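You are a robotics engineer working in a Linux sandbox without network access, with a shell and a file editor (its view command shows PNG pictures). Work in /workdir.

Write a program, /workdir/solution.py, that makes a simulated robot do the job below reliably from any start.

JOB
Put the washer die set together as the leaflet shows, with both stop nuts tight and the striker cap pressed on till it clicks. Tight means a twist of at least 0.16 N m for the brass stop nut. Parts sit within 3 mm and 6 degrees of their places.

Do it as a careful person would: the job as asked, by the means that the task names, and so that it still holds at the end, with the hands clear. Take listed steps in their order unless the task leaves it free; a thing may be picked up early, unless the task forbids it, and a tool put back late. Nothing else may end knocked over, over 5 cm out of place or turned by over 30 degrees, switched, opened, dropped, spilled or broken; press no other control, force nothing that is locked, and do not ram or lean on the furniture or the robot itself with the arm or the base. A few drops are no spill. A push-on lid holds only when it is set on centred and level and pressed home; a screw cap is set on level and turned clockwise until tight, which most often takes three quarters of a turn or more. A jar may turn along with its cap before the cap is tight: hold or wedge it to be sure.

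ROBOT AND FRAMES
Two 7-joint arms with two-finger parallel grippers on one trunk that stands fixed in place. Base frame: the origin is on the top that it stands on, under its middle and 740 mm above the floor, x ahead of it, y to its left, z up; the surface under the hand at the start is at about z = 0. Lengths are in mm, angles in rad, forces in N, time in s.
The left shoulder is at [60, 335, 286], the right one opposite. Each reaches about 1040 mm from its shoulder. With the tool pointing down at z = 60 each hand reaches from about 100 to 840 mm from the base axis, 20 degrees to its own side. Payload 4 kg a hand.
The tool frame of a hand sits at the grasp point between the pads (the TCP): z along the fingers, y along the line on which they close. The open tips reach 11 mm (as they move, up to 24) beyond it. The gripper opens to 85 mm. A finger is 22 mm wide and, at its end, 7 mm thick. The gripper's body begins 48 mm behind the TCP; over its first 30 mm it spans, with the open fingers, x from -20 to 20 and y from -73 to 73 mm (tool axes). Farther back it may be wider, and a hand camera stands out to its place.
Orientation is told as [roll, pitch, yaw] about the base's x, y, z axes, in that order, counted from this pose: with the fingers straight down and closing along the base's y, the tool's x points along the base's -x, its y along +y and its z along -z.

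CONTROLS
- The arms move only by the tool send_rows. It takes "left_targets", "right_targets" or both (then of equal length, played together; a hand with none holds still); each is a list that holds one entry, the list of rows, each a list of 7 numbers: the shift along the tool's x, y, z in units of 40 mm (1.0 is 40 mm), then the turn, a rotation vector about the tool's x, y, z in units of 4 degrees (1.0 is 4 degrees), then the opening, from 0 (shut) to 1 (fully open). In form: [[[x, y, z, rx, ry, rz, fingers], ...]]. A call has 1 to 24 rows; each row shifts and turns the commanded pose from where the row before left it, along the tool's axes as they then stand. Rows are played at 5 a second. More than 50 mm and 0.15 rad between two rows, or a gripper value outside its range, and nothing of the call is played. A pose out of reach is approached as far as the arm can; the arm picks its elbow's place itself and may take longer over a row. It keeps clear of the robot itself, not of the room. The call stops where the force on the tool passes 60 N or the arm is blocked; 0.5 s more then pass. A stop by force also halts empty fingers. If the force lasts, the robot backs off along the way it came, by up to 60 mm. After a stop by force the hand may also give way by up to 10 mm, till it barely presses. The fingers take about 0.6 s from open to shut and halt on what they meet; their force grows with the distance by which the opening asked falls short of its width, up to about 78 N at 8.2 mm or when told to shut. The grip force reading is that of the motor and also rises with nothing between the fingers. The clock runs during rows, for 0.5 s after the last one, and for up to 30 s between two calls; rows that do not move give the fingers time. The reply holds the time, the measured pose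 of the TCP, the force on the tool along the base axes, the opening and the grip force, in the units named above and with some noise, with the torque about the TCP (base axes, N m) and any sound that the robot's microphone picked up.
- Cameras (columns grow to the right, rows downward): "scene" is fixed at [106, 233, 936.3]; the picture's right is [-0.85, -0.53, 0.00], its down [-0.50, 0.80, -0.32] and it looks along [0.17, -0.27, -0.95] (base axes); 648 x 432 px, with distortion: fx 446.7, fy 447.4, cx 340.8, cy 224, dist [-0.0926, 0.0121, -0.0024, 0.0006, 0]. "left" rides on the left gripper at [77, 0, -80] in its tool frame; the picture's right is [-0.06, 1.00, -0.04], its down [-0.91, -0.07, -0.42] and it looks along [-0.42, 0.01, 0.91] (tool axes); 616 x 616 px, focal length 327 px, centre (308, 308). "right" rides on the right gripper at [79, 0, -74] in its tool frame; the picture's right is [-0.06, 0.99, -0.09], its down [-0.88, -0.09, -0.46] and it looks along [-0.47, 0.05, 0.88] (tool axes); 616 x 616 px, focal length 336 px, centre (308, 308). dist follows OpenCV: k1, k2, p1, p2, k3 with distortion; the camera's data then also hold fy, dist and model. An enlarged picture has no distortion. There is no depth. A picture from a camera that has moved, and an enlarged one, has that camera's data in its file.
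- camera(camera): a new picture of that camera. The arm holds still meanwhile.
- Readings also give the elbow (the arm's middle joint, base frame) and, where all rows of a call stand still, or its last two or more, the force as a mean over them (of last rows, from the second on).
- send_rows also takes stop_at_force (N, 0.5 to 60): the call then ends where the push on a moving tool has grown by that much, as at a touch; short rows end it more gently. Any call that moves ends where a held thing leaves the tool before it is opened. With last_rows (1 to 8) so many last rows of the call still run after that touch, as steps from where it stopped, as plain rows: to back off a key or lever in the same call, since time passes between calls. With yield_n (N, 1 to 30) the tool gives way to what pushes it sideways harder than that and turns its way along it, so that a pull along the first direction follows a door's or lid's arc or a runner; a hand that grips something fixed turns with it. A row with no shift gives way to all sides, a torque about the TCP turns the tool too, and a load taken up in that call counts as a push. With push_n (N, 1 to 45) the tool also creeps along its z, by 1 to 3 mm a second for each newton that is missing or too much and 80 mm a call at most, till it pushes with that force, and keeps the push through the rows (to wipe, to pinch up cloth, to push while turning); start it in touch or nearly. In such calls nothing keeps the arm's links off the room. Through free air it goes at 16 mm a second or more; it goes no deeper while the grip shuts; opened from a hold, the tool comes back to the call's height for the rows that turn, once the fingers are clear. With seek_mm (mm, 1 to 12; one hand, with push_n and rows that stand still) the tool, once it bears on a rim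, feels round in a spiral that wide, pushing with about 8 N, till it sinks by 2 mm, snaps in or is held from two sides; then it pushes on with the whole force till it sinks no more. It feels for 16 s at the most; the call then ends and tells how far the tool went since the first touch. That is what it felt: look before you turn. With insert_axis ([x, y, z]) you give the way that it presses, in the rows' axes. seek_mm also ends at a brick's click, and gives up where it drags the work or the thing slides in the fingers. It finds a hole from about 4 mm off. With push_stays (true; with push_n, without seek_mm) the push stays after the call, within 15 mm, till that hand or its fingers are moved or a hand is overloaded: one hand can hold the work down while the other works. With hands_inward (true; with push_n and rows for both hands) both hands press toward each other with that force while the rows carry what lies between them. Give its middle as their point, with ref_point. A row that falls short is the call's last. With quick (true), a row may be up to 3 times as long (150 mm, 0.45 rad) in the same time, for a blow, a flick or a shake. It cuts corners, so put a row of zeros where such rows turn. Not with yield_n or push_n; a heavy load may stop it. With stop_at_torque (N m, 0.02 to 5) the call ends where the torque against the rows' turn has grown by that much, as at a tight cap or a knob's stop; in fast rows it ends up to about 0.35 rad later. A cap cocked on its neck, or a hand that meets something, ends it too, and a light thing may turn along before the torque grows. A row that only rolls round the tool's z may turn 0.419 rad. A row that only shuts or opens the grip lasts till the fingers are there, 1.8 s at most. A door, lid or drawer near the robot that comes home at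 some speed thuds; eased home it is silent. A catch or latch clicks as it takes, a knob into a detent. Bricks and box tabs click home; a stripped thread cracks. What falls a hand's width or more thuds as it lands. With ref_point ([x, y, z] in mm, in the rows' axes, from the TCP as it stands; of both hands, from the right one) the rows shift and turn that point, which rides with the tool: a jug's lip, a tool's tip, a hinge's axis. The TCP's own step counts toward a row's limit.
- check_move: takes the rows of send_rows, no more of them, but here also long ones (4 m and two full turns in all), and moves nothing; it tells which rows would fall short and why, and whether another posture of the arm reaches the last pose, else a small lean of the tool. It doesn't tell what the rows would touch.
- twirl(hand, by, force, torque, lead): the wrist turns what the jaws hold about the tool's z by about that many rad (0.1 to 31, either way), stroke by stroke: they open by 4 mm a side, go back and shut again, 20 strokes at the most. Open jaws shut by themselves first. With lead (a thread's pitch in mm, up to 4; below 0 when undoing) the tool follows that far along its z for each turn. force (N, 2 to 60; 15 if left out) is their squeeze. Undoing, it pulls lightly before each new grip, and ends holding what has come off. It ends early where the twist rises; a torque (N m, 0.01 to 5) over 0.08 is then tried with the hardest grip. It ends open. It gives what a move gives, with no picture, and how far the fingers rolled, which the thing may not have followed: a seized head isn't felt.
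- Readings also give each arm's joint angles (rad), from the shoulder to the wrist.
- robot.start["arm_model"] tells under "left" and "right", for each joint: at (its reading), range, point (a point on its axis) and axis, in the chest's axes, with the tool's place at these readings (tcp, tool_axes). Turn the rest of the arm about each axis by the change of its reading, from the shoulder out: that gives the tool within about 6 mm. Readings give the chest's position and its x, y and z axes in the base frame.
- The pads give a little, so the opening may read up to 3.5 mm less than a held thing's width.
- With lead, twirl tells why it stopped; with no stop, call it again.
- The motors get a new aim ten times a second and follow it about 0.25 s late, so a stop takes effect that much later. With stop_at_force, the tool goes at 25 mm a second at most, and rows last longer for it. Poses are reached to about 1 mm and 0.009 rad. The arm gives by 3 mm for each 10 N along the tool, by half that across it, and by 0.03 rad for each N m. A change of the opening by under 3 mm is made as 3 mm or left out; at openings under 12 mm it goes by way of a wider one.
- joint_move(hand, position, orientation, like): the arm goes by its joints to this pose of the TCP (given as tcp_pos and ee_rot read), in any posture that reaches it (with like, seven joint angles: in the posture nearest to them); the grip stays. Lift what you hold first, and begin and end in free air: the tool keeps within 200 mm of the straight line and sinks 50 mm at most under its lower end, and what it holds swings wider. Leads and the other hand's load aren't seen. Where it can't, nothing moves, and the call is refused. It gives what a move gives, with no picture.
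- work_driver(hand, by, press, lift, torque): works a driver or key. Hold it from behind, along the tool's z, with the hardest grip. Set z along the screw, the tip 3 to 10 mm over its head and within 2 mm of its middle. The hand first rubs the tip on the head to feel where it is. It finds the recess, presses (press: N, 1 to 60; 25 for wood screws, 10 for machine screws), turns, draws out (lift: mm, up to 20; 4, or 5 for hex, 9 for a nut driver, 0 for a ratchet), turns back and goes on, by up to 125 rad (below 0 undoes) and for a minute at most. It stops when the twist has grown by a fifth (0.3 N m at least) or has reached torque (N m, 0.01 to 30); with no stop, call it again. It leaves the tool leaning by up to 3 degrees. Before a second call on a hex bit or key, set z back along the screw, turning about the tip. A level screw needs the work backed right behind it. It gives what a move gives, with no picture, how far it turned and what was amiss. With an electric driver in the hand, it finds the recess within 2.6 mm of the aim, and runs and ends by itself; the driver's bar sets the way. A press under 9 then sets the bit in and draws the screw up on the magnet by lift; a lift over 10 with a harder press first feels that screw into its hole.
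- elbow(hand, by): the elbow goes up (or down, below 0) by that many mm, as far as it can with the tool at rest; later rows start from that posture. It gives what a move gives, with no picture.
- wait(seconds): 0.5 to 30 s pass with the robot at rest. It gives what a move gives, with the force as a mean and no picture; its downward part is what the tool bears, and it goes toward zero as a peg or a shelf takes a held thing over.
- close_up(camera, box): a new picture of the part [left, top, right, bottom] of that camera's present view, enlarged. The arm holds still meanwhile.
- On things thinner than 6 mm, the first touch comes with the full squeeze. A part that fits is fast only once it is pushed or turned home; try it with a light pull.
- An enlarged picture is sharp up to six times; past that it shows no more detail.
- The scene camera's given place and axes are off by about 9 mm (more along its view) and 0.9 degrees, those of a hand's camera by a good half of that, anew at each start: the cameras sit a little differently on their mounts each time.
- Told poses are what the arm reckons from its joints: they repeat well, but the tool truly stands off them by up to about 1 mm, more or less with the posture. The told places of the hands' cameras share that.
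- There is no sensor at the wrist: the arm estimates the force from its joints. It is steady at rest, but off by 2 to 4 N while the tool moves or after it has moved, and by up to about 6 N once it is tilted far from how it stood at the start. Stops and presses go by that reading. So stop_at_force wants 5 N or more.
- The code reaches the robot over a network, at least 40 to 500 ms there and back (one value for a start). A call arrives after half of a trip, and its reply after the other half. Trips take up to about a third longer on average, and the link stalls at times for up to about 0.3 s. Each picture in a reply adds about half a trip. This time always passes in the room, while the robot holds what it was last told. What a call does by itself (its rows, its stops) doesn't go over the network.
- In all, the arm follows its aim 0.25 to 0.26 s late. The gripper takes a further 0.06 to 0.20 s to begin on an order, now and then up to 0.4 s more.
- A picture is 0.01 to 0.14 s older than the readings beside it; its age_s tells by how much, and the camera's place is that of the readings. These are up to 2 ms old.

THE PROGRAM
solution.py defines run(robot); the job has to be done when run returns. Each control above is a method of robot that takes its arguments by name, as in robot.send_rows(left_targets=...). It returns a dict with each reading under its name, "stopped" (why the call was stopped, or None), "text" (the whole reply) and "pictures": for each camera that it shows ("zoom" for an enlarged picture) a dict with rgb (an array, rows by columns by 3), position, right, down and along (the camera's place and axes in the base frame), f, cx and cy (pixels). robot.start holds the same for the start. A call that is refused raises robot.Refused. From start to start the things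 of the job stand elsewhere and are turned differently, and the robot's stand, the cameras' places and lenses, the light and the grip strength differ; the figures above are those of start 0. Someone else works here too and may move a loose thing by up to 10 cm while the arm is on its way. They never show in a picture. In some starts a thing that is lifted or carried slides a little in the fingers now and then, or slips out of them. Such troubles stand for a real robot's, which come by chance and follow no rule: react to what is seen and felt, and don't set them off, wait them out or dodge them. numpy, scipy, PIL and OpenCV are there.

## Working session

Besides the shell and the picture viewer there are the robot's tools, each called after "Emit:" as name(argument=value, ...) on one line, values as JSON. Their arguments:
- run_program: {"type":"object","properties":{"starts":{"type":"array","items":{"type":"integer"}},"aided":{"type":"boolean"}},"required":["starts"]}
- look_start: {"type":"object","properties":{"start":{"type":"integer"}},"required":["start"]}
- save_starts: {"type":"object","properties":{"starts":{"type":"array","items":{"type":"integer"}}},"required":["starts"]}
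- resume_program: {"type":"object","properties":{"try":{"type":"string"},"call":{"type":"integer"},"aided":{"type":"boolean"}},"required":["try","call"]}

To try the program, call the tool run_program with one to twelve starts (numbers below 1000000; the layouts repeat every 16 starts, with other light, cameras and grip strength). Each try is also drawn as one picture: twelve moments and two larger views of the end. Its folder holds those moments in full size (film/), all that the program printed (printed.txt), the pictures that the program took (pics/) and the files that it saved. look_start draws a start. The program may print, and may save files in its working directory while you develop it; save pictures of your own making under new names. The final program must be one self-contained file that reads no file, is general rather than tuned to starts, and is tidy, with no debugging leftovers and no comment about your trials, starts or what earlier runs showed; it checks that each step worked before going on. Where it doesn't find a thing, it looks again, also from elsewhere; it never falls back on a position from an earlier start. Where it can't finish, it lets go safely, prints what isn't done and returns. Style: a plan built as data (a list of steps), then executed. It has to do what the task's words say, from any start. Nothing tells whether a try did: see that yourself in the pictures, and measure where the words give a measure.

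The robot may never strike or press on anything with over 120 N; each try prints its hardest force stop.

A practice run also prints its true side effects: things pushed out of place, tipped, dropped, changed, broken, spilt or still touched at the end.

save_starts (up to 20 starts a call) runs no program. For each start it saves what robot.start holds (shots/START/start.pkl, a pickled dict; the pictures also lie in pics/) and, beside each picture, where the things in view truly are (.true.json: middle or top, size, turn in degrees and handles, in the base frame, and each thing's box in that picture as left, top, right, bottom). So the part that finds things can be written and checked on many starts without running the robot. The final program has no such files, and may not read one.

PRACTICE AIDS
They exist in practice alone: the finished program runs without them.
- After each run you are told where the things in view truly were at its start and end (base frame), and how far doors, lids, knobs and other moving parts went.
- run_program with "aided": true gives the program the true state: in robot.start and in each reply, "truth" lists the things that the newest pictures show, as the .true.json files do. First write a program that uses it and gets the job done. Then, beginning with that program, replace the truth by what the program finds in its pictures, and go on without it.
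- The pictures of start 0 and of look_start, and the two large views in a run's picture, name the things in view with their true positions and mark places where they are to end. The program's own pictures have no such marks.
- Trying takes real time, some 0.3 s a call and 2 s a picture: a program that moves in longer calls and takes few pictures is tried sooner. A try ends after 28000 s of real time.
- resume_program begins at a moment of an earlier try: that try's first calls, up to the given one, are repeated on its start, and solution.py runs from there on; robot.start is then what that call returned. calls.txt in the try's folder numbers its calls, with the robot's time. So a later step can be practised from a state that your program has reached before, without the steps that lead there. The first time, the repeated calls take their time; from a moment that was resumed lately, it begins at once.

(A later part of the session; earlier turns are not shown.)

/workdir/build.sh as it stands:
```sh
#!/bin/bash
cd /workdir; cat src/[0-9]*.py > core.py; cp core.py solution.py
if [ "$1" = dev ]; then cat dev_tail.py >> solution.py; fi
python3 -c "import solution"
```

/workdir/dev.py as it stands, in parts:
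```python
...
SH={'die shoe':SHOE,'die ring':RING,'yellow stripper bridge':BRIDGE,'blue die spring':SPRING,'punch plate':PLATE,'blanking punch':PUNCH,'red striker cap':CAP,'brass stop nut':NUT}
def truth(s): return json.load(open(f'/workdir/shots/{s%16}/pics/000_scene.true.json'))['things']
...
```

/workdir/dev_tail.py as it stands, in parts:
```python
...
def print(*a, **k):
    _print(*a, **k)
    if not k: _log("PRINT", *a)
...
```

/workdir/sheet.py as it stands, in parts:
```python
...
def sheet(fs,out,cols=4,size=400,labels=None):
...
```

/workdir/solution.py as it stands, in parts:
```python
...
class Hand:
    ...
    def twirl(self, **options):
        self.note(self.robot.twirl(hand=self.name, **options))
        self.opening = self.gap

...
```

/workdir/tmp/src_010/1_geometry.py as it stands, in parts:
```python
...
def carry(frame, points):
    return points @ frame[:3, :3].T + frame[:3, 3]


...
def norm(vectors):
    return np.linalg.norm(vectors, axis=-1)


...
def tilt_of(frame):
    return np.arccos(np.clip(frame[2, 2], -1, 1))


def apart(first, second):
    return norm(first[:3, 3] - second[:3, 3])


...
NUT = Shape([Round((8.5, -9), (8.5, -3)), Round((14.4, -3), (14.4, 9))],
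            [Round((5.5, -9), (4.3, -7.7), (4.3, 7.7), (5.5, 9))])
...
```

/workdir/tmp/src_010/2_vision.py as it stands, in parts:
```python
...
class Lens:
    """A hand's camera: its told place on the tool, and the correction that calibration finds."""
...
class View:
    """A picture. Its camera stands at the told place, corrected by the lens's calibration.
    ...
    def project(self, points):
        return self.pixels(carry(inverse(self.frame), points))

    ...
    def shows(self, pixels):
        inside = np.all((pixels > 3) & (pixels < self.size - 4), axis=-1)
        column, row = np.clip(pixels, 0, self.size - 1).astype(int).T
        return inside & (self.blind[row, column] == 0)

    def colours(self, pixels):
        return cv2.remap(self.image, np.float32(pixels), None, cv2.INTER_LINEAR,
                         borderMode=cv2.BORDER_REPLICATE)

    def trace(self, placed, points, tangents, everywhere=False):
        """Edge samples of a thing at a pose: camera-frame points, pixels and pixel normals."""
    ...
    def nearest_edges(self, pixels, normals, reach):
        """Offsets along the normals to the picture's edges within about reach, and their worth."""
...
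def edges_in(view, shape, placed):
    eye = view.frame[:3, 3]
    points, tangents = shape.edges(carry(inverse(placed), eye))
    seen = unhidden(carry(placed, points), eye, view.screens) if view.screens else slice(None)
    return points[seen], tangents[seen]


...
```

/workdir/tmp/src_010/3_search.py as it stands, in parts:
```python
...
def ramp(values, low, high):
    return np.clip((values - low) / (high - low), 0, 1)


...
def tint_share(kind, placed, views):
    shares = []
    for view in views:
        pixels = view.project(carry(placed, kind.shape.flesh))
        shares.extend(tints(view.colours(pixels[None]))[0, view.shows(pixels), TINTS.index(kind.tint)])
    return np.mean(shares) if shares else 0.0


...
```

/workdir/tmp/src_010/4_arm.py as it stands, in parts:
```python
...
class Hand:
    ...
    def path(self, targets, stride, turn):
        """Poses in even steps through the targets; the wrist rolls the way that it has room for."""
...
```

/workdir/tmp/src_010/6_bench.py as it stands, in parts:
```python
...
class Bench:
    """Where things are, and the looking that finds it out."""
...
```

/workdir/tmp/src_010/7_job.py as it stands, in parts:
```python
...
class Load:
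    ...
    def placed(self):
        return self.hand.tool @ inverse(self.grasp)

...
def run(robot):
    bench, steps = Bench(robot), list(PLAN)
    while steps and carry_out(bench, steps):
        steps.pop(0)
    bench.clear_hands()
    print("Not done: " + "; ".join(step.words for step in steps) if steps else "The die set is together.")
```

View /workdir/tmp/a.jpg

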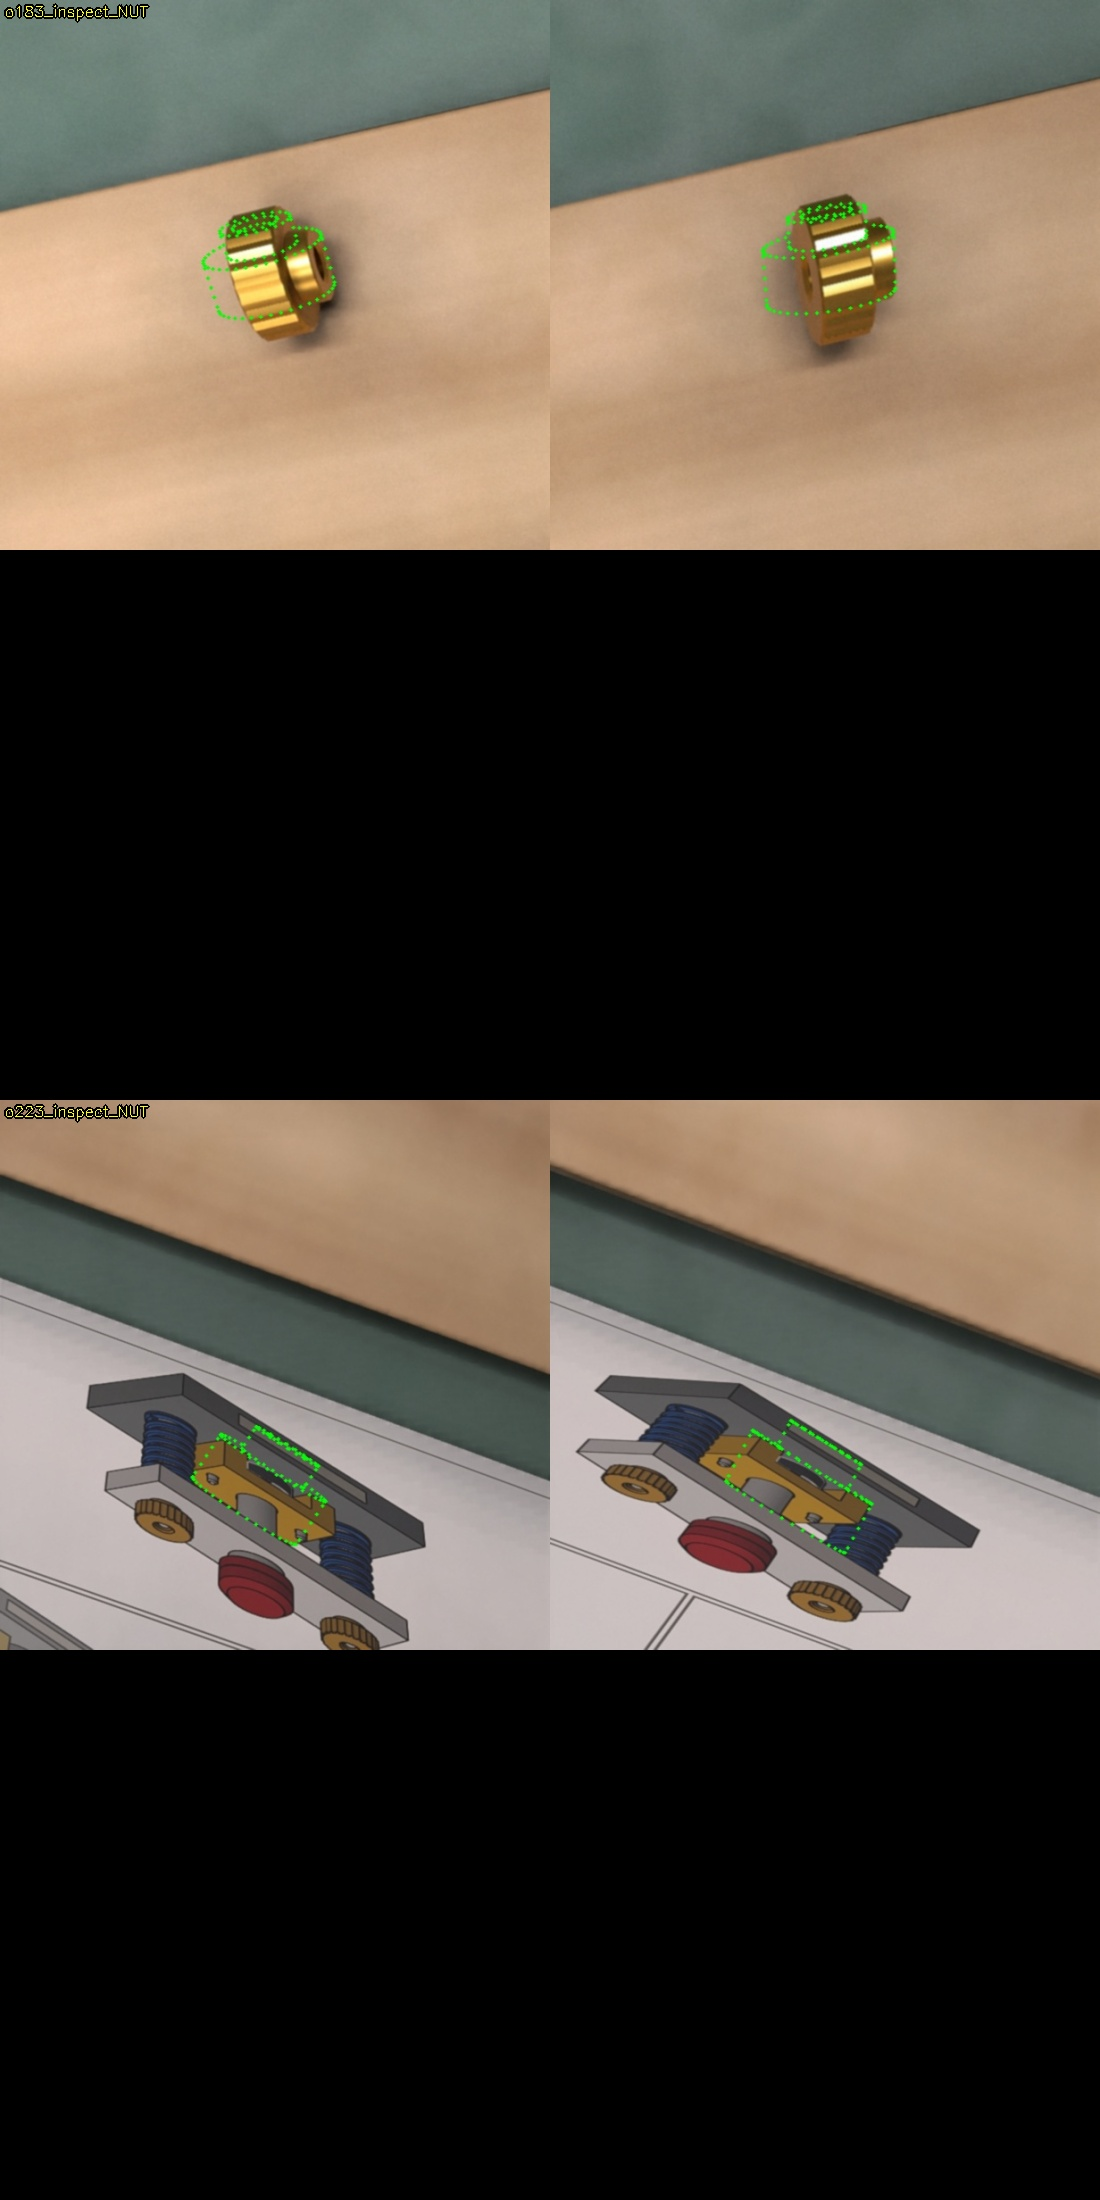

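```bash
cd /workdir
mkdir -p tmp/ds && cat tmp/src_010/[0-9]*.py > tmp/core010.py && cat > replay.py <<'E'
"""replays a recorded run with the source that made it and stores the inputs of every search as plain data"""
import sys,pickle,types,cv2,numpy as np,importlib
sys.path.insert(0,'tmp'); C=importlib.import_module(sys.argv[1])
names={id(v):k for k,v in vars(C).items() if isinstance(v,(C.Shape,C.Kind))}
class End(BaseException): pass
def go(d):
    st,L=pickle.load(open(f'runs/{d}/rec.pkl','rb')); S=dict(i=0,n=0); cases=[]; pics={}
    class R:
        start=st
        class Refused(Exception): pass
        def __getattr__(s,name):
            def call(**k):
                if S['i']>=len(L) or L[S['i']][0]!=name: raise End
                n,kk,r=L[S['i']]; S['i']+=1
                if isinstance(r,str): raise R.Refused(r)
                S['n']+=1
                return dict(r,pictures={c:dict(p,rgb=cv2.imdecode(p['rgb'],1),png=p['rgb'],no=S['n']) for c,p in r['pictures'].items()})
            return call
    vi=C.View.__init__
    def init(s,p,*a): vi(s,p,*a); s.p={k:v for k,v in p.items() if k!='rgb'}
    C.View.__init__=init
    so=C.sightings; th=lambda L:[(names[id(s)],T.copy()) for s,T in L]
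    def sight(kind,chart,views,floors,obstacles,each):
        r=so(kind,chart,views,floors,obstacles,each)
        for v in views: pics[v.p['no']]=dict(p=v.p,gap=v.gap,lens={k:x for k,x in vars(v.lens).items() if k!='shapes'},screens=th(v.screens))
        f=sys._getframe(1).f_locals
        cases.append(dict(run=d,n=S['n'],kind=names[id(kind)],views=[v.p['no'] for v in views],floors=floors,obstacles=th(obstacles),close=each>5,guess=f['part'].placed.copy() if 'part' in f else None,span=f.get('span'),found=r))
        return r
    C.sightings=sight; io=C.Bench.inspect
    def insp(*a,**k): r=io(*a,**k); cases[-1]['result']=r; return r
    C.Bench.inspect=insp; C.print=lambda *a:None
    try: C.run(R())
    except End: pass
    C.View.__init__=vi; C.sightings=so; C.Bench.inspect=io
    print(d,S['i'],len(L),len(cases),flush=True); pickle.dump((cases,pics),open(f'tmp/ds/{d}.pkl','wb'))
for d in sys.argv[2:]: go(d)
E
grep -h "end; cpu" runs/010_*/log.txt
export OMP_NUM_THREADS=1 OPENBLAS_NUM_THREADS=1
(python3 replay.py core010 010_start9 010_start0 010_start1 010_start2 010_start13 010_start5 > tmp/r1.txt 2>&1 &) ; (python3 replay.py core010 010_start11 010_start6 010_start3 010_start4 010_start7 010_start8 > tmp/r2.txt 2>&1 &)
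python3 - <<'E'
import cv2,glob,numpy as np
fs=sorted(glob.glob('runs/010_start11/o*inspect_PUNCH.jpg'))[1:2]+sorted(glob.glob('runs/010_start11/o*inspect_SPRING.jpg'))[1:2]
cv2.imwrite('tmp/a.jpg',np.vstack([cv2.resize(cv2.imread(f),(900,450)) for f in fs]))
E
```

```text
[394 1084s] end; cpu 330
[299 989s] end; cpu 76
[502 1713s] end; cpu 258
[331 871s] end; cpu 174
[423 1492s] end; cpu 159
[405 1361s] end; cpu 167
[345 1168s] end; cpu 116
[261 1047s] end; cpu 66
[655 2182s] end; cpu 361
[297 1078s] end; cpu 75
[291 1070s] end; cpu 87
[719 1924s] end; cpu 454
```

View /workdir/tmp/a.jpg

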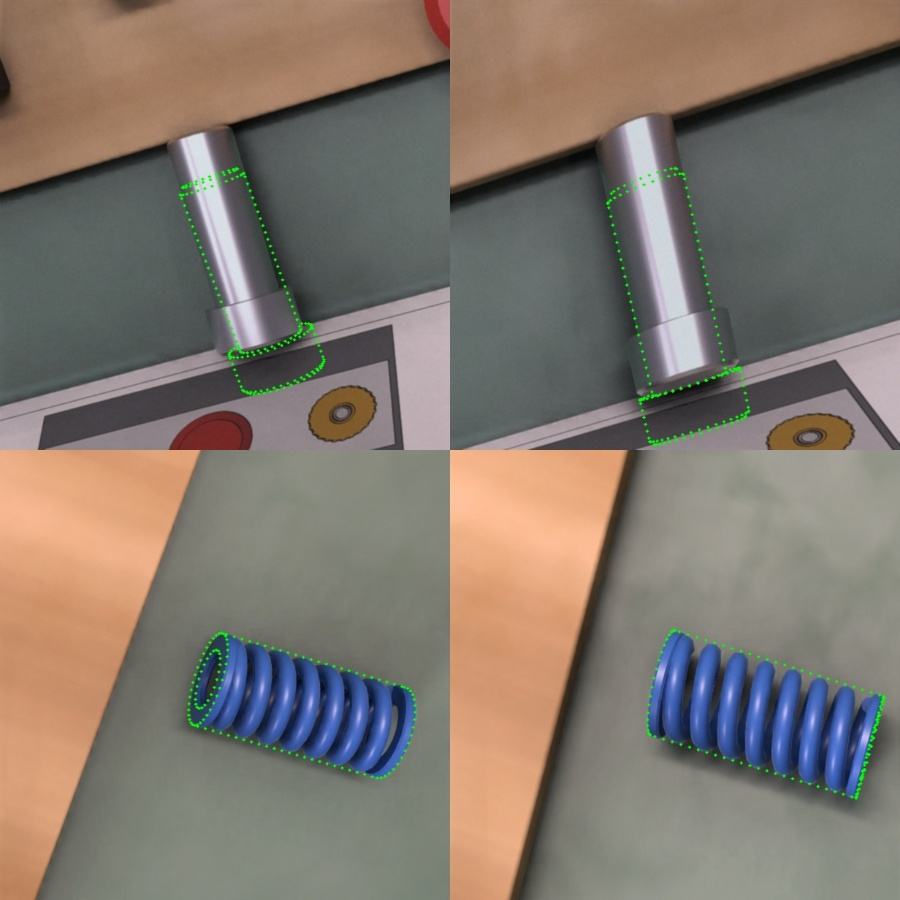

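```bash
cd /workdir && sed -n 168,182p runs/010_start3/calls.txt | cut -c1-150; python3 - <<'E'
import json
t=json.load(open('/workdir/shots/3/pics/000_scene.true.json'))
print(t.keys()); print([x for x in t['things'] if 'nut' in x['name']][0])
E
cat > tmp/exp_torque.py <<'E'
import numpy as np
def run(robot):
    h='left'
    def rows(r,**k): return robot.send_rows(**{h+'_targets':[r]},**k)
    def state(tag):
        r=robot.wait(seconds=0.5); c=robot.camera(camera='scene')
        T=[(t['name'][-4:],t.get('yaw'),t['centre'][2]) for t in c['truth'] if 'shoe' in t['name'] or 'nut' in t['name'] and t['centre'][2]>80]
        print(tag,'yaw %.3f'%r[h+'_ee_rot'][2],'tz',r[h+'_wrist_torque'][2],T)
    state('open'); rows([[0,0,0,0,0,0,0.0]]); state('grip')
    for i in range(12):
        rows([[0,0,0,0,0,-0.2,0.0]]); state('undo%d'%i)
    rows([[0,0,0,0,0,0,0.5]]); state('open')
E
cp tmp/exp_torque.py solution.py
```

```text
168 432.7 s send_rows
169 434.0 s send_rows
170 434.1 s close_up
171 435.2 s send_rows
172 437.5 s send_rows
173 503.9 s twirl
174 504.7 s send_rows
175 565.8 s twirl
176 566.5 s send_rows
177 616.4 s twirl
178 617.4 s send_rows
179 619.0 s send_rows
180 619.0 s close_up
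181 620.6 s send_rows
182 625.7 s joint_move
dict_keys(['time_s', 'things'])
{'name': 'brass stop nut', 'centre': [235.0, -91.0, 10.0], 'size': [30.0, 30.0, 18.0], 'yaw': -179.0, 'tilt': 17, 'foot_top_z': [-3.0, 24.0], 'box': [416, 330, 429, 343]}
```

Emit:
resume_program(try="010_start3", call=177, aided=true)

```text
start 3: the program ran to its end; ended at 645 s after 44 calls; force stops 0; side effects: the hand isn't clear of die set plate; picture: runs/011_start3/film.png
truly, at the start (base frame, mm): die shoe middle [435.0, 71.0, 69.0], turned 86.0 degrees; die ring middle [439.0, 257.0, 22.0], turned 170.0 degrees; yellow stripper bridge middle [360.0, 284.0, 23.0], turned 73.0 degrees; blue die spring middle [221.0, 365.0, 29.0], turned 113.0 degrees; blue die spring middle [373.0, 351.0, 41.0], turned -150.0 degrees; punch plate middle [245.0, 187.0, 19.0], turned -66.0 degrees; blanking punch middle [428.0, -123.0, 47.0], turned -115.0 degrees; red striker cap middle [493.0, -102.0, 22.0], turned -110.0 degrees; brass stop nut middle [235.0, -91.0, 10.0], turned -179.0 degrees; brass stop nut middle [292.0, -220.0, 8.0], turned -15.0 degrees; washer die set leaflet middle [612.0, 208.0, 132.0], turned -83.0 degrees; washer die set kit board middle [360.0, 93.0, 17.0], turned -84.0 degrees
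truly, at the end (base frame, mm): die shoe middle [431.0, 72.0, 69.0], turned 82.0 degrees; die ring middle [431.0, 71.0, 36.0], turned 145.0 degrees; yellow stripper bridge middle [431.0, 71.0, 47.0], turned -98.0 degrees; blue die spring middle [423.0, 12.0, 65.0], turned 1.0 degrees; blue die spring middle [440.0, 131.0, 65.0], turned -21.0 degrees; punch plate middle [431.0, 72.0, 103.0], turned -98.0 degrees; blanking punch middle [428.0, -123.0, 47.0], turned -115.0 degrees; red striker cap middle [493.0, -102.0, 22.0], turned -110.0 degrees; brass stop nut middle [292.0, -220.0, 8.0], turned -15.0 degrees; washer die set kit board middle [360.0, 93.0, 17.0], turned -84.0 degrees; washer die set leaflet middle [612.0, 208.0, 132.0], turned -83.0 degrees
open yaw 1.562 tz 0.01 [('shoe', 82.0, 69.0), (' nut', -75.0, 121.0)]
grip yaw 1.562 tz 0.12 [('shoe', 82.0, 69.0), (' nut', -75.0, 121.0)]
undo0 yaw 1.574 tz -0.17 [('shoe', 82.0, 69.0), (' nut', -75.0, 121.0)]
undo1 yaw 1.585 tz -0.16 [('shoe', 82.0, 69.0), (' nut', -74.0, 121.0)]
undo2 yaw 1.597 tz -0.26 [('shoe', 82.0, 69.0), (' nut', -73.0, 121.0)]
undo3 yaw 1.608 tz -0.17 [('shoe', 82.0, 69.0), (' nut', -73.0, 121.0)]
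undo4 yaw 1.628 tz -0.02 [('shoe', 82.0, 69.0), (' nut', -72.0, 121.0)]
undo5 yaw 1.639 tz -0.06 [('shoe', 82.0, 69.0), (' nut', -71.0, 121.0)]
undo6 yaw 1.651 tz -0.1 [('shoe', 82.0, 69.0), (' nut', -70.0, 121.0)]
undo7 yaw 1.670 tz -0.2 [('shoe', 82.0, 69.0), (' nut', -69.0, 121.0)]
undo8 yaw 1.683 tz -0.12 [('shoe', 82.0, 69.0), (' nut', -69.0, 121.0)]
undo9 yaw 1.695 tz -0.1 [('shoe', 82.0, 69.0), (' nut', -68.0, 121.0)]
undo10 yaw 1.712 tz 0.03 [('shoe', 82.0, 69.0), (' nut', -67.0, 121.0)]
undo11 yaw 1.724 tz -0.04 [('shoe', 82.0, 69.0), (' nut', -66.0, 121.0)]
open yaw 1.733 tz 0.12 [('shoe', 82.0, 69.0), (' nut', -66.0, 121.0)]
```

```bash
cd /workdir && cat > tmp/exp_torque.py <<'E'
import numpy as np
def run(robot):
    h='left'
    def rows(r,**k): return robot.send_rows(**{h+'_targets':[r]},**k)
    def state(tag):
        R=[robot.wait(seconds=0.5) for _ in range(16)]; r=R[-1]; c=robot.camera(camera='scene'); tz=[q[h+'_wrist_torque'][2] for q in R]
        T=[t.get('yaw') for t in c['truth'] if 'shoe' in t['name'] or 'nut' in t['name'] and t['centre'][2]>80]
        print(tag,'%.1f'%np.degrees(r[h+'_ee_rot'][2]),'tz %.2f %.2f sd%.2f'%(np.mean(tz[:8]),np.mean(tz[8:]),np.std(tz)),T)
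    state('open'); rows([[0,0,0,0,0,0,0.0]]); state('grip')
    for i in range(12):
        rows([[0,0,0,0,0,0.15,0.0]]); state('t%d'%i)
    rows([[0,0,0,0,0,0,0.5]]); state('open')
E
cp tmp/exp_torque.py solution.py
```

```text
(no output)
```

Emit:
resume_program(try="010_start3", call=177, aided=true)

```text
start 3: the program ran to its end; ended at 884 s after 269 calls; force stops 0; side effects: the hand isn't clear of die set plate; picture: runs/012_start3/film.png
truly, at the start (base frame, mm): die shoe middle [435.0, 71.0, 69.0], turned 86.0 degrees; die ring middle [439.0, 257.0, 22.0], turned 170.0 degrees; yellow stripper bridge middle [360.0, 284.0, 23.0], turned 73.0 degrees; blue die spring middle [221.0, 365.0, 29.0], turned 113.0 degrees; blue die spring middle [373.0, 351.0, 41.0], turned -150.0 degrees; punch plate middle [245.0, 187.0, 19.0], turned -66.0 degrees; blanking punch middle [428.0, -123.0, 47.0], turned -115.0 degrees; red striker cap middle [493.0, -102.0, 22.0], turned -110.0 degrees; brass stop nut middle [235.0, -91.0, 10.0], turned -179.0 degrees; brass stop nut middle [292.0, -220.0, 8.0], turned -15.0 degrees; washer die set leaflet middle [612.0, 208.0, 132.0], turned -83.0 degrees; washer die set kit board middle [360.0, 93.0, 17.0], turned -84.0 degrees
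truly, at the end (base frame, mm): die shoe middle [430.0, 72.0, 69.0], turned 81.0 degrees; yellow stripper bridge middle [430.0, 71.0, 47.0], turned -99.0 degrees; blue die spring middle [420.0, 12.0, 65.0], turned 0.0 degrees; blue die spring middle [440.0, 131.0, 65.0], turned -22.0 degrees; punch plate middle [430.0, 72.0, 103.0], turned -99.0 degrees; blanking punch middle [427.0, -123.0, 47.0], turned -116.0 degrees; red striker cap middle [492.0, -102.0, 22.0], turned -110.0 degrees; brass stop nut middle [440.0, 131.0, 121.0], turned -79.0 degrees; brass stop nut middle [292.0, -220.0, 8.0], turned -15.0 degrees; washer die set kit board middle [359.0, 93.0, 17.0], turned -84.0 degrees; washer die set leaflet middle [612.0, 208.0, 132.0], turned -83.0 degrees
open 89.5 tz 0.01 0.01 sd0.00 [82.0, -75.0]
grip 89.5 tz 0.06 0.07 sd0.01 [82.0, -75.0]
t0 89.4 tz 0.23 0.21 sd0.01 [82.0, -76.0]
t1 88.6 tz 0.35 0.32 sd0.02 [82.0, -76.0]
t2 88.4 tz 0.34 0.32 sd0.01 [82.0, -76.0]
t3 87.7 tz 0.30 0.27 sd0.02 [82.0, -77.0]
t4 87.0 tz 0.34 0.33 sd0.01 [82.0, -78.0]
t5 86.8 tz 0.66 0.62 sd0.04 [82.0, -78.0]
t6 86.5 tz 0.94 0.86 sd0.05 [81.0, -78.0]
t7 86.3 tz 0.91 0.86 sd0.03 [81.0, -78.0]
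t8 85.9 tz 1.18 1.09 sd0.05 [81.0, -78.0]
t9 85.5 tz 1.19 1.10 sd0.05 [81.0, -78.0]
t10 84.2 tz 1.26 0.89 sd0.21 [81.0, -79.0]
t11 83.6 tz 0.92 0.81 sd0.07 [81.0, -79.0]
open 82.3 tz -0.08 -0.09 sd0.01 [81.0, -79.0]
```

```bash
cd /workdir && cat > tmp/exp_torque.py <<'E'
import numpy as np
def run(robot):
    h='left'
    def rows(r,**k): return robot.send_rows(**{h+'_targets':[r]},**k)
    def state(tag):
        r=robot.wait(seconds=0.5); c=robot.camera(camera='scene')
        T=[t.get('yaw') for t in c['truth'] if 'shoe' in t['name'] or 'nut' in t['name'] and t['centre'][2]>80]
        print(tag,'%.1f'%np.degrees(r[h+'_ee_rot'][2]),'tz',r[h+'_wrist_torque'][2],T,r['time_s'],[l for l in r['text'].split('\n') if 'heard' in l])
    state('before')
    r=robot.twirl(hand=h,by=31,force=20,torque=0.08,lead=1.25); print(r['stopped'],r['fingers rolled'],r['strokes'])
    state('open')
    for i in range(2):
        rows([[0,0,0,0,0,0,0.24]]); state('grip')
        r=rows([[0,0,0,0,0,0.2,0.24]]*24,stop_at_torque=0.4); state(str(r['stopped']))
        rows([[0,0,0,0,0,0,0.5]]); state('open')
E
cp tmp/exp_torque.py solution.py; cat tmp/r1.txt tmp/r2.txt
```

```text
010_start9 724 724 142
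010_start0 394 394 81
010_start1 299 299 20
010_start2 427 427 46
010_start13 339 339 69
010_start5 261 261 16
010_start11 510 510 73
010_start6 660 660 91
010_start3 405 405 40
010_start4 345 345 32
010_start7 297 297 21
010_start8 291 291 21
```

Emit:
resume_program(try="010_start3", call=176, aided=true)

```text
start 3: the program ran to its end; ended at 637 s after 23 calls; force stops 0; side effects: the hand isn't clear of die set plate; picture: runs/013_start3/film.png
truly, at the start (base frame, mm): die shoe middle [435.0, 71.0, 69.0], turned 86.0 degrees; die ring middle [439.0, 257.0, 22.0], turned 170.0 degrees; yellow stripper bridge middle [360.0, 284.0, 23.0], turned 73.0 degrees; blue die spring middle [221.0, 365.0, 29.0], turned 113.0 degrees; blue die spring middle [373.0, 351.0, 41.0], turned -150.0 degrees; punch plate middle [245.0, 187.0, 19.0], turned -66.0 degrees; blanking punch middle [428.0, -123.0, 47.0], turned -115.0 degrees; red striker cap middle [493.0, -102.0, 22.0], turned -110.0 degrees; brass stop nut middle [235.0, -91.0, 10.0], turned -179.0 degrees; brass stop nut middle [292.0, -220.0, 8.0], turned -15.0 degrees; washer die set leaflet middle [612.0, 208.0, 132.0], turned -83.0 degrees; washer die set kit board middle [360.0, 93.0, 17.0], turned -84.0 degrees
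truly, at the end (base frame, mm): die shoe middle [434.0, 71.0, 69.0], turned 86.0 degrees; die ring middle [434.0, 71.0, 36.0], turned 150.0 degrees; yellow stripper bridge middle [434.0, 71.0, 47.0], turned -94.0 degrees; blue die spring middle [430.0, 11.0, 65.0], turned 6.0 degrees; blue die spring middle [438.0, 131.0, 65.0], turned -16.0 degrees; punch plate middle [434.0, 72.0, 103.0], turned -94.0 degrees; blanking punch middle [428.0, -123.0, 47.0], turned -115.0 degrees; red striker cap middle [493.0, -102.0, 22.0], turned -110.0 degrees; brass stop nut middle [438.0, 131.0, 121.0], turned -73.0 degrees; brass stop nut middle [292.0, -220.0, 8.0], turned -15.0 degrees; washer die set kit board middle [360.0, 93.0, 17.0], turned -84.0 degrees; washer die set leaflet middle [612.0, 208.0, 132.0], turned -83.0 degrees
before -64.6 tz 0.03 [86.0, -49.0] 567.6 []
the twist at the wrist rose to the torque asked for 6.283 5
open 108.0 tz 0.15 [86.0, -57.0] 617.9 []
grip 108.0 tz 0.16 [86.0, -57.0] 620.2 []
stopped in row 23 (left hand): the torque grew by the amount asked; the commanded pose is now the measured one 92.4 tz 0.05 [86.0, -73.0] 627.6 []
open 92.4 tz 0.02 [86.0, -73.0] 629.8 []
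grip 92.4 tz 0.02 [86.0, -73.0] 632.1 []
stopped in row 3 (left hand): the torque grew by the amount asked; the commanded pose is now the measured one 92.3 tz 0.04 [86.0, -73.0] 634.3 []
open 92.3 tz 0.01 [86.0, -73.0] 636.4 []
```

```bash
cd /workdir
./build.sh dev; cat > ds.py <<'E'
import pickle,glob,types,cv2,numpy as np,core as C
from dev import *
_cache={}
def load(run):
    if run not in _cache: _cache[run]=pickle.load(open(f'/workdir/tmp/ds/{run}.pkl','rb'))+({},)
    return _cache[run]
RUNS=sorted(f.split('/')[-1][:-4] for f in glob.glob('/workdir/tmp/ds/0*.pkl'))
def things(L): return [(getattr(C,n),T) for n,T in L]
def view(run,no):
    _,pics,lenses=load(run); d=pics[no]; key=d['lens']['focal']
    if key not in lenses:
        l=lenses[key]=C.Lens.__new__(C.Lens); vars(l).update(d['lens']); l.shapes={}; l.backdrops=[]
    p=dict(d['p'],rgb=cv2.imdecode(d['p']['png'],1))
    return C.View(p,lenses[key],d['gap'],things(d['screens']))
def views(c): return [view(c['run'],n) for n in c['views']]
def cases(close=True): return [c for r in RUNS for c in load(r)[0] if c['close']==close and (not close or 'result' in c)]
def P(T): return 'None' if T is None else '%s t%.0f'%(T[:3,3].round().astype(int),np.degrees(tilt_of(T)))
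E
python3 - <<'E'
from ds import *
G=[]
for c in cases():
    for g in G:
        if g[0]['run']==c['run'] and g[0]['kind']==c['kind'] and apart(g[0]['guess'],c['guess'])<25: g.append(c); break
    else: G.append([c])
print(len(cases()),len(G))
for g in G:
    c=g[0]; s=int(c['run'].split('start')[1]); k=getattr(C,c['kind'])
    d=min(norm(np.array(t['centre'][:2])-c['guess'][:2,3]) for t in truth(s) if SH.get(t['name']) is k.shape) if any(SH.get(t['name']) is k.shape for t in truth(s)) else 999
    ms=[x['result'][0] for x in g]
    if (d<25 and min(ms)<.55) or (d>=25 and max(ms)>.33 and min(ms)<.55): print(c['run'][9:],c['kind'][-6:],c['n'],P(c['guess']),'d%.0f'%d,np.round(ms,2)[:8],P(max((x['result'] for x in g),key=lambda r:r[0])[1]))
E
```

```text
377 159
0 OP_NUT 168 [ 395 -253   21] t2 d1 [0.72 0.68 0.75 0.72 0.66 0.51] [ 395 -253   21] t0
1 OP_NUT 38 [ 209 -198    9] t21 d1 [0.51 0.49] [ 208 -199   10] t19
1 OP_NUT 48 [228 -64  21] t83 d136 [0.35] [228 -64  24] t87
1 OP_NUT 167 [ 345 -204   19] t4 d1 [0.48] [ 345 -204   18] t0
11 SPRING 38 [382 236  10] t84 d26 [0.45] [384 261   5] t89
11 _PUNCH 47 [ 516 -142   17] t64 d5 [0.24 0.27 0.5  0.25 0.43 0.42 0.23] [ 519 -145    5] t86
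11 _PUNCH 70 [ 537 -150    2] t81 d17 [0.24] [ 535 -145    5] t90
11 SPRING 167 [384 261   5] t90 d1 [0.49] [384 261   5] t90
11 OP_NUT 246 [ 188 -271    2] t17 d1 [0.35] [ 189 -272    1] t0
13 SPRING 38 [110 248  10] t91 d1 [0.44 0.38 0.42 0.21 0.4  0.43 0.41 0.21] [109 248   9] t90
13 SPRING 46 [120 221  34] t21 d29 [0.   0.38] [109 248  10] t90
13 SPRING 180 [149 227  39] t26 d45 [0.  0.4] [109 248  10] t89
13 SPRING 264 [ 78 252  12] t85 d31 [0.37] [109 248   9] t90
13 SPRING 268 [133 246  24] t21 d24 [0.16] [132 248  24] t21
2 OP_NUT 40 [ 177 -221    9] t0 d1 [0.48 0.6  0.53] [ 177 -221    8] t0
4 SPRING 38 [140 242  14] t86 d3 [0.37 0.4 ] [141 243  13] t89
4 SPRING 122 [172 347  15] t92 d2 [0.44] [172 347  13] t90
6 SPRING 38 [144 220   9] t90 d1 [0.44 0.45 0.41] [144 221   9] t90
6 OP_NUT 47 [ 219 -222    6] t20 d0 [0.63 0.55 0.59 0.54 0.6  0.57 0.6  0.5 ] [ 219 -222    7] t19
6 _PLATE 52 [473  10  31] t97 d385 [0.23 0.23 0.41 0.  ] [476  38  36] t85
6 _PLATE 60 [572 280  35] t91 d351 [0.38 0.14 0.35 0.44 0.41] [610 273  17] t80
6 _PLATE 65 [504 -47  23] t94 d449 [0.   0.   0.   0.42 0.  ] [551 -24  60] t84
6 OP_NUT 241 [ 260 -135   15] t6 d2 [0.51 0.63 0.66 0.69 0.64 0.64 0.68] [ 260 -133   16] t0
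6 _PLATE 336 [469 169   8] t47 d281 [0.35 0.  ] [471 168  22] t48
7 OP_NUT 37 [230 106  20] t4 d1 [0.71 0.53] [230 105  18] t0
7 OP_NUT 42 [ 226 -166    9] t48 d1 [0.44 0.49] [ 226 -166    8] t46
9 SPRING 38 [318 302   4] t92 d1 [0.45 0.45 0.4  0.46 0.4  0.45 0.42 0.42] [318 302   3] t90
9 SPRING 78 [319 330   3] t88 d29 [0.48 0.43] [318 301   3] t90
9 OP_NUT 236 [ 218 -275   14] t5 d1 [0.58 0.67 0.7  0.51 0.66 0.66 0.65 0.59] [ 218 -276   11] t0
9 OP_NUT 475 [217 -95  16] t90 d68 [0.5  0.19 0.2  0.2  0.22 0.19 0.2 ] [221 -95  17] t90
9 OP_NUT 546 [351  10  52] t0 d225 [0.36] [353 -50  69] t90
9 OP_NUT 666 [478  88  15] t67 d369 [0.25 0.44 0.26] [500  86  23] t90
9 OP_NUT 699 [335  58  18] t75 d255 [0.35] [330  21 120] t98
```

```bash
cd /workdir && cat >> ds.py <<'E'
def case(s,n,pre='010'): return next(c for c in load(f'{pre}_start{s}')[0] if c['n']==n and c['close'])
def tile(v,shape,T,size=250):
    l,p,n=v.trace(T,*edges_in(v,shape,T))[:3]; sc=v.focal/np.median(l[:,2]); o,w=v.nearest_edges(p,n,max(.25*sc,.7))
    c=(p.min(0)+p.max(0))/2; r=np.ptp(p,axis=0).max()*.65; k=size/2/r; M=np.c_[k*np.eye(2),size/2-k*c]
    im=cv2.warpAffine(np.uint8(np.clip(v.image,0,255))[:,:,::-1].copy(),M,(size,size),flags=cv2.INTER_CUBIC)
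    for q,x in zip(p*k+M[:,2],w): cv2.circle(im,tuple(np.int32(q*16)),18,(0,255,0) if x>.4 else (255,0,255),-1,cv2.LINE_AA,4)
    return im
E
python3 - <<'E'
from ds import *
ims=[];lab=[]
for s,n in (11,246),(1,167),(2,40),(9,475),(7,42),(1,38):
    c=case(s,n); m,T=c['result']
    for v in views(c): ims.append(tile(v,NUT,T)); lab.append('%d %.2f g%.1f'%(s,m,v.grain))
sheet.sheet(ims,'tmp/a.jpg',4,250,lab)
E
```

```text
(no output)
```

View /workdir/tmp/a.jpg

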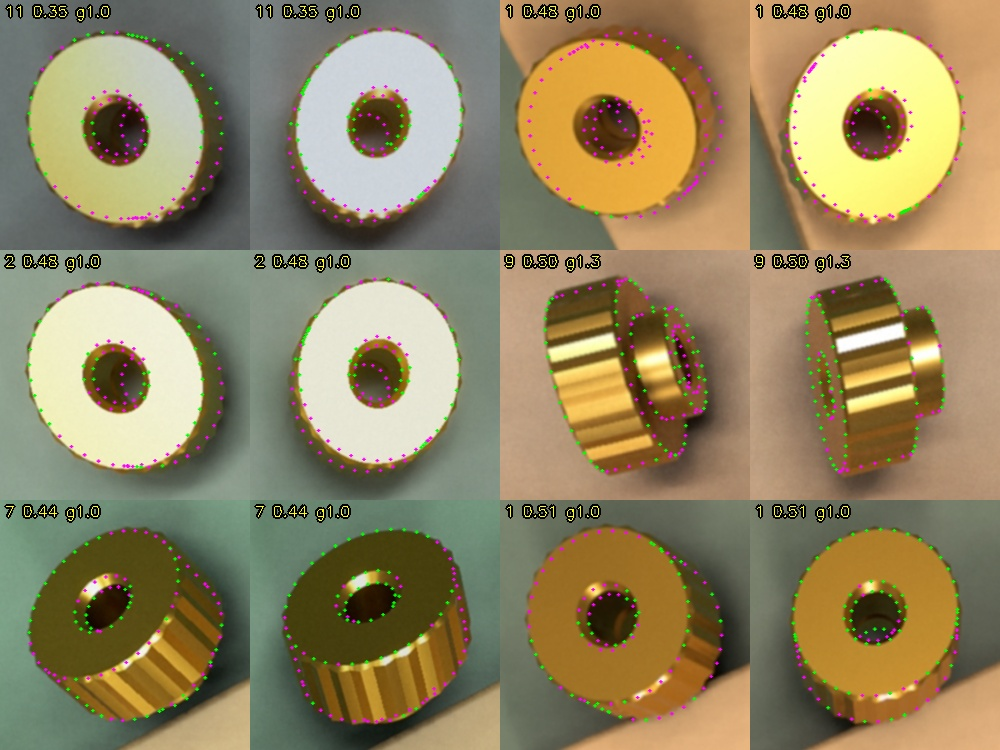

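```bash
cd /workdir && cat >> ds.py <<'E'
def labels():
    """true pose (or None) for each close case"""
    G=[]
    for c in cases():
        m,T=c['result']; c['true']=None
        if T is None or not c['run'].startswith('010'): continue
        s=int(c['run'].split('start')[1]); k=getattr(C,c['kind'])
        d=min([norm(np.array(t['centre'])-T[:3,3]) for t in truth(s) if SH.get(t['name']) is k.shape]+[999])
        if m>.49 or d<6 and m>.33 or c['kind']=='DIE_SPRING' and m>.39: G.append((c['run'],c['kind'],m,T,c['n']))
    for c in cases():
        near=[g for g in G if g[:2]==(c['run'],c['kind']) and norm((g[3]-c['guess'])[:2,3])<20]
        if near:
            t=min(near,key=lambda g:abs(g[4]-c['n'])); c['true']=max((g for g in near if apart(g[3],t[3])<3),key=lambda g:g[2])[3]
    return cases()
E
cat > t_dist.py <<'E'
from ds import *
from scipy.spatial import ConvexHull
SHADES=np.array([[1,0,.1],[-1,-1,.1],[0,1,.1]])
def distinct(shape,placed,views,q=.04,lo=.04,hi=.12):
    shares=[]
    for view in views:
        outline=view.project(carry(placed,shape.points)); scale=view.focal/apart(view.frame,placed)
        grid=np.stack(np.meshgrid(*np.linspace(outline.min(0)-8*scale,outline.max(0)+8*scale,36).T),-1).reshape(-1,2)
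        sides=ConvexHull(outline).equations; off=(grid@sides[:,:2].T+sides[:,2]).max(1)/scale
        around,within=grid[(off>2)&(off<8)],view.project(carry(placed,shape.flesh))
        around,within=(p[view.shows(p)] for p in (around,within))
        if len(around) and len(within):
            around,within=(np.log(view.colours(p[None])[0]+12)@SHADES for p in (around,within))
            shares.extend(ramp(np.quantile(norm(within[:,None]-around),q,axis=1),lo,hi))
    return np.mean(shares) if shares else 0
R={}
for c in labels():
    m,T=c['result']; k=getattr(C,c['kind']); V=views(c)
    if c['true'] is not None: R.setdefault((c['kind'],'T'),[]).append((distinct(k.shape,c['true'],V),tint_share(k,c['true'],V)))
    if T is not None and (c['true'] is None or apart(T,c['true'])>4): R.setdefault((c['kind'],'F' if c['true'] is None else 'W'),[]).append((distinct(k.shape,T,V),tint_share(k,T,V)))
for k in sorted(R): print(k,len(R[k]),*np.quantile(R[k],[0,.1,.5,.9,1],axis=0).T)
E
python3 t_dist.py
```

```text
('BLANKING_PUNCH', 'F') 16 [0.01 0.04 0.27 0.52 0.61] [0.96 1.   1.   1.   1.  ]
('BLANKING_PUNCH', 'T') 38 [0.63 0.67 0.83 0.86 0.95] [0.95 0.97 0.99 1.   1.  ]
('BLANKING_PUNCH', 'W') 5 [0.26 0.27 0.41 0.46 0.47] [1. 1. 1. 1. 1.]
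('DIE_RING', 'T') 13 [0.72 0.96 0.99 1.   1.  ] [0.59 0.63 0.83 0.91 0.96]
('DIE_SPRING', 'F') 18 [0.24 0.63 0.98 1.   1.  ] [0.23 0.78 0.94 1.   1.  ]
('DIE_SPRING', 'T') 56 [0.95 0.96 1.   1.   1.  ] [0.81 0.92 0.98 1.   1.  ]
('PUNCH_PLATE', 'F') 11 [0.05 0.05 0.05 0.48 0.96] [0.95 0.97 0.99 1.   1.  ]
('PUNCH_PLATE', 'T') 32 [0.94 1.   1.   1.   1.  ] [0.96 1.   1.   1.   1.  ]
('STOP_NUT', 'F') 18 [0.   0.   0.01 0.71 0.85] [0.   0.03 0.46 0.76 0.8 ]
('STOP_NUT', 'T') 79 [0.   0.98 1.   1.   1.  ] [0.24 0.8  0.9  1.   1.  ]
('STOP_NUT', 'W') 6 [0.79 0.8  0.89 0.97 0.99] [0.78 0.78 0.84 0.92 0.96]
('STRIKER_CAP', 'T') 49 [1. 1. 1. 1. 1.] [0.9  0.99 1.   1.   1.  ]
('STRIPPER', 'T') 18 [1. 1. 1. 1. 1.] [0.83 0.83 0.99 1.   1.  ]
```

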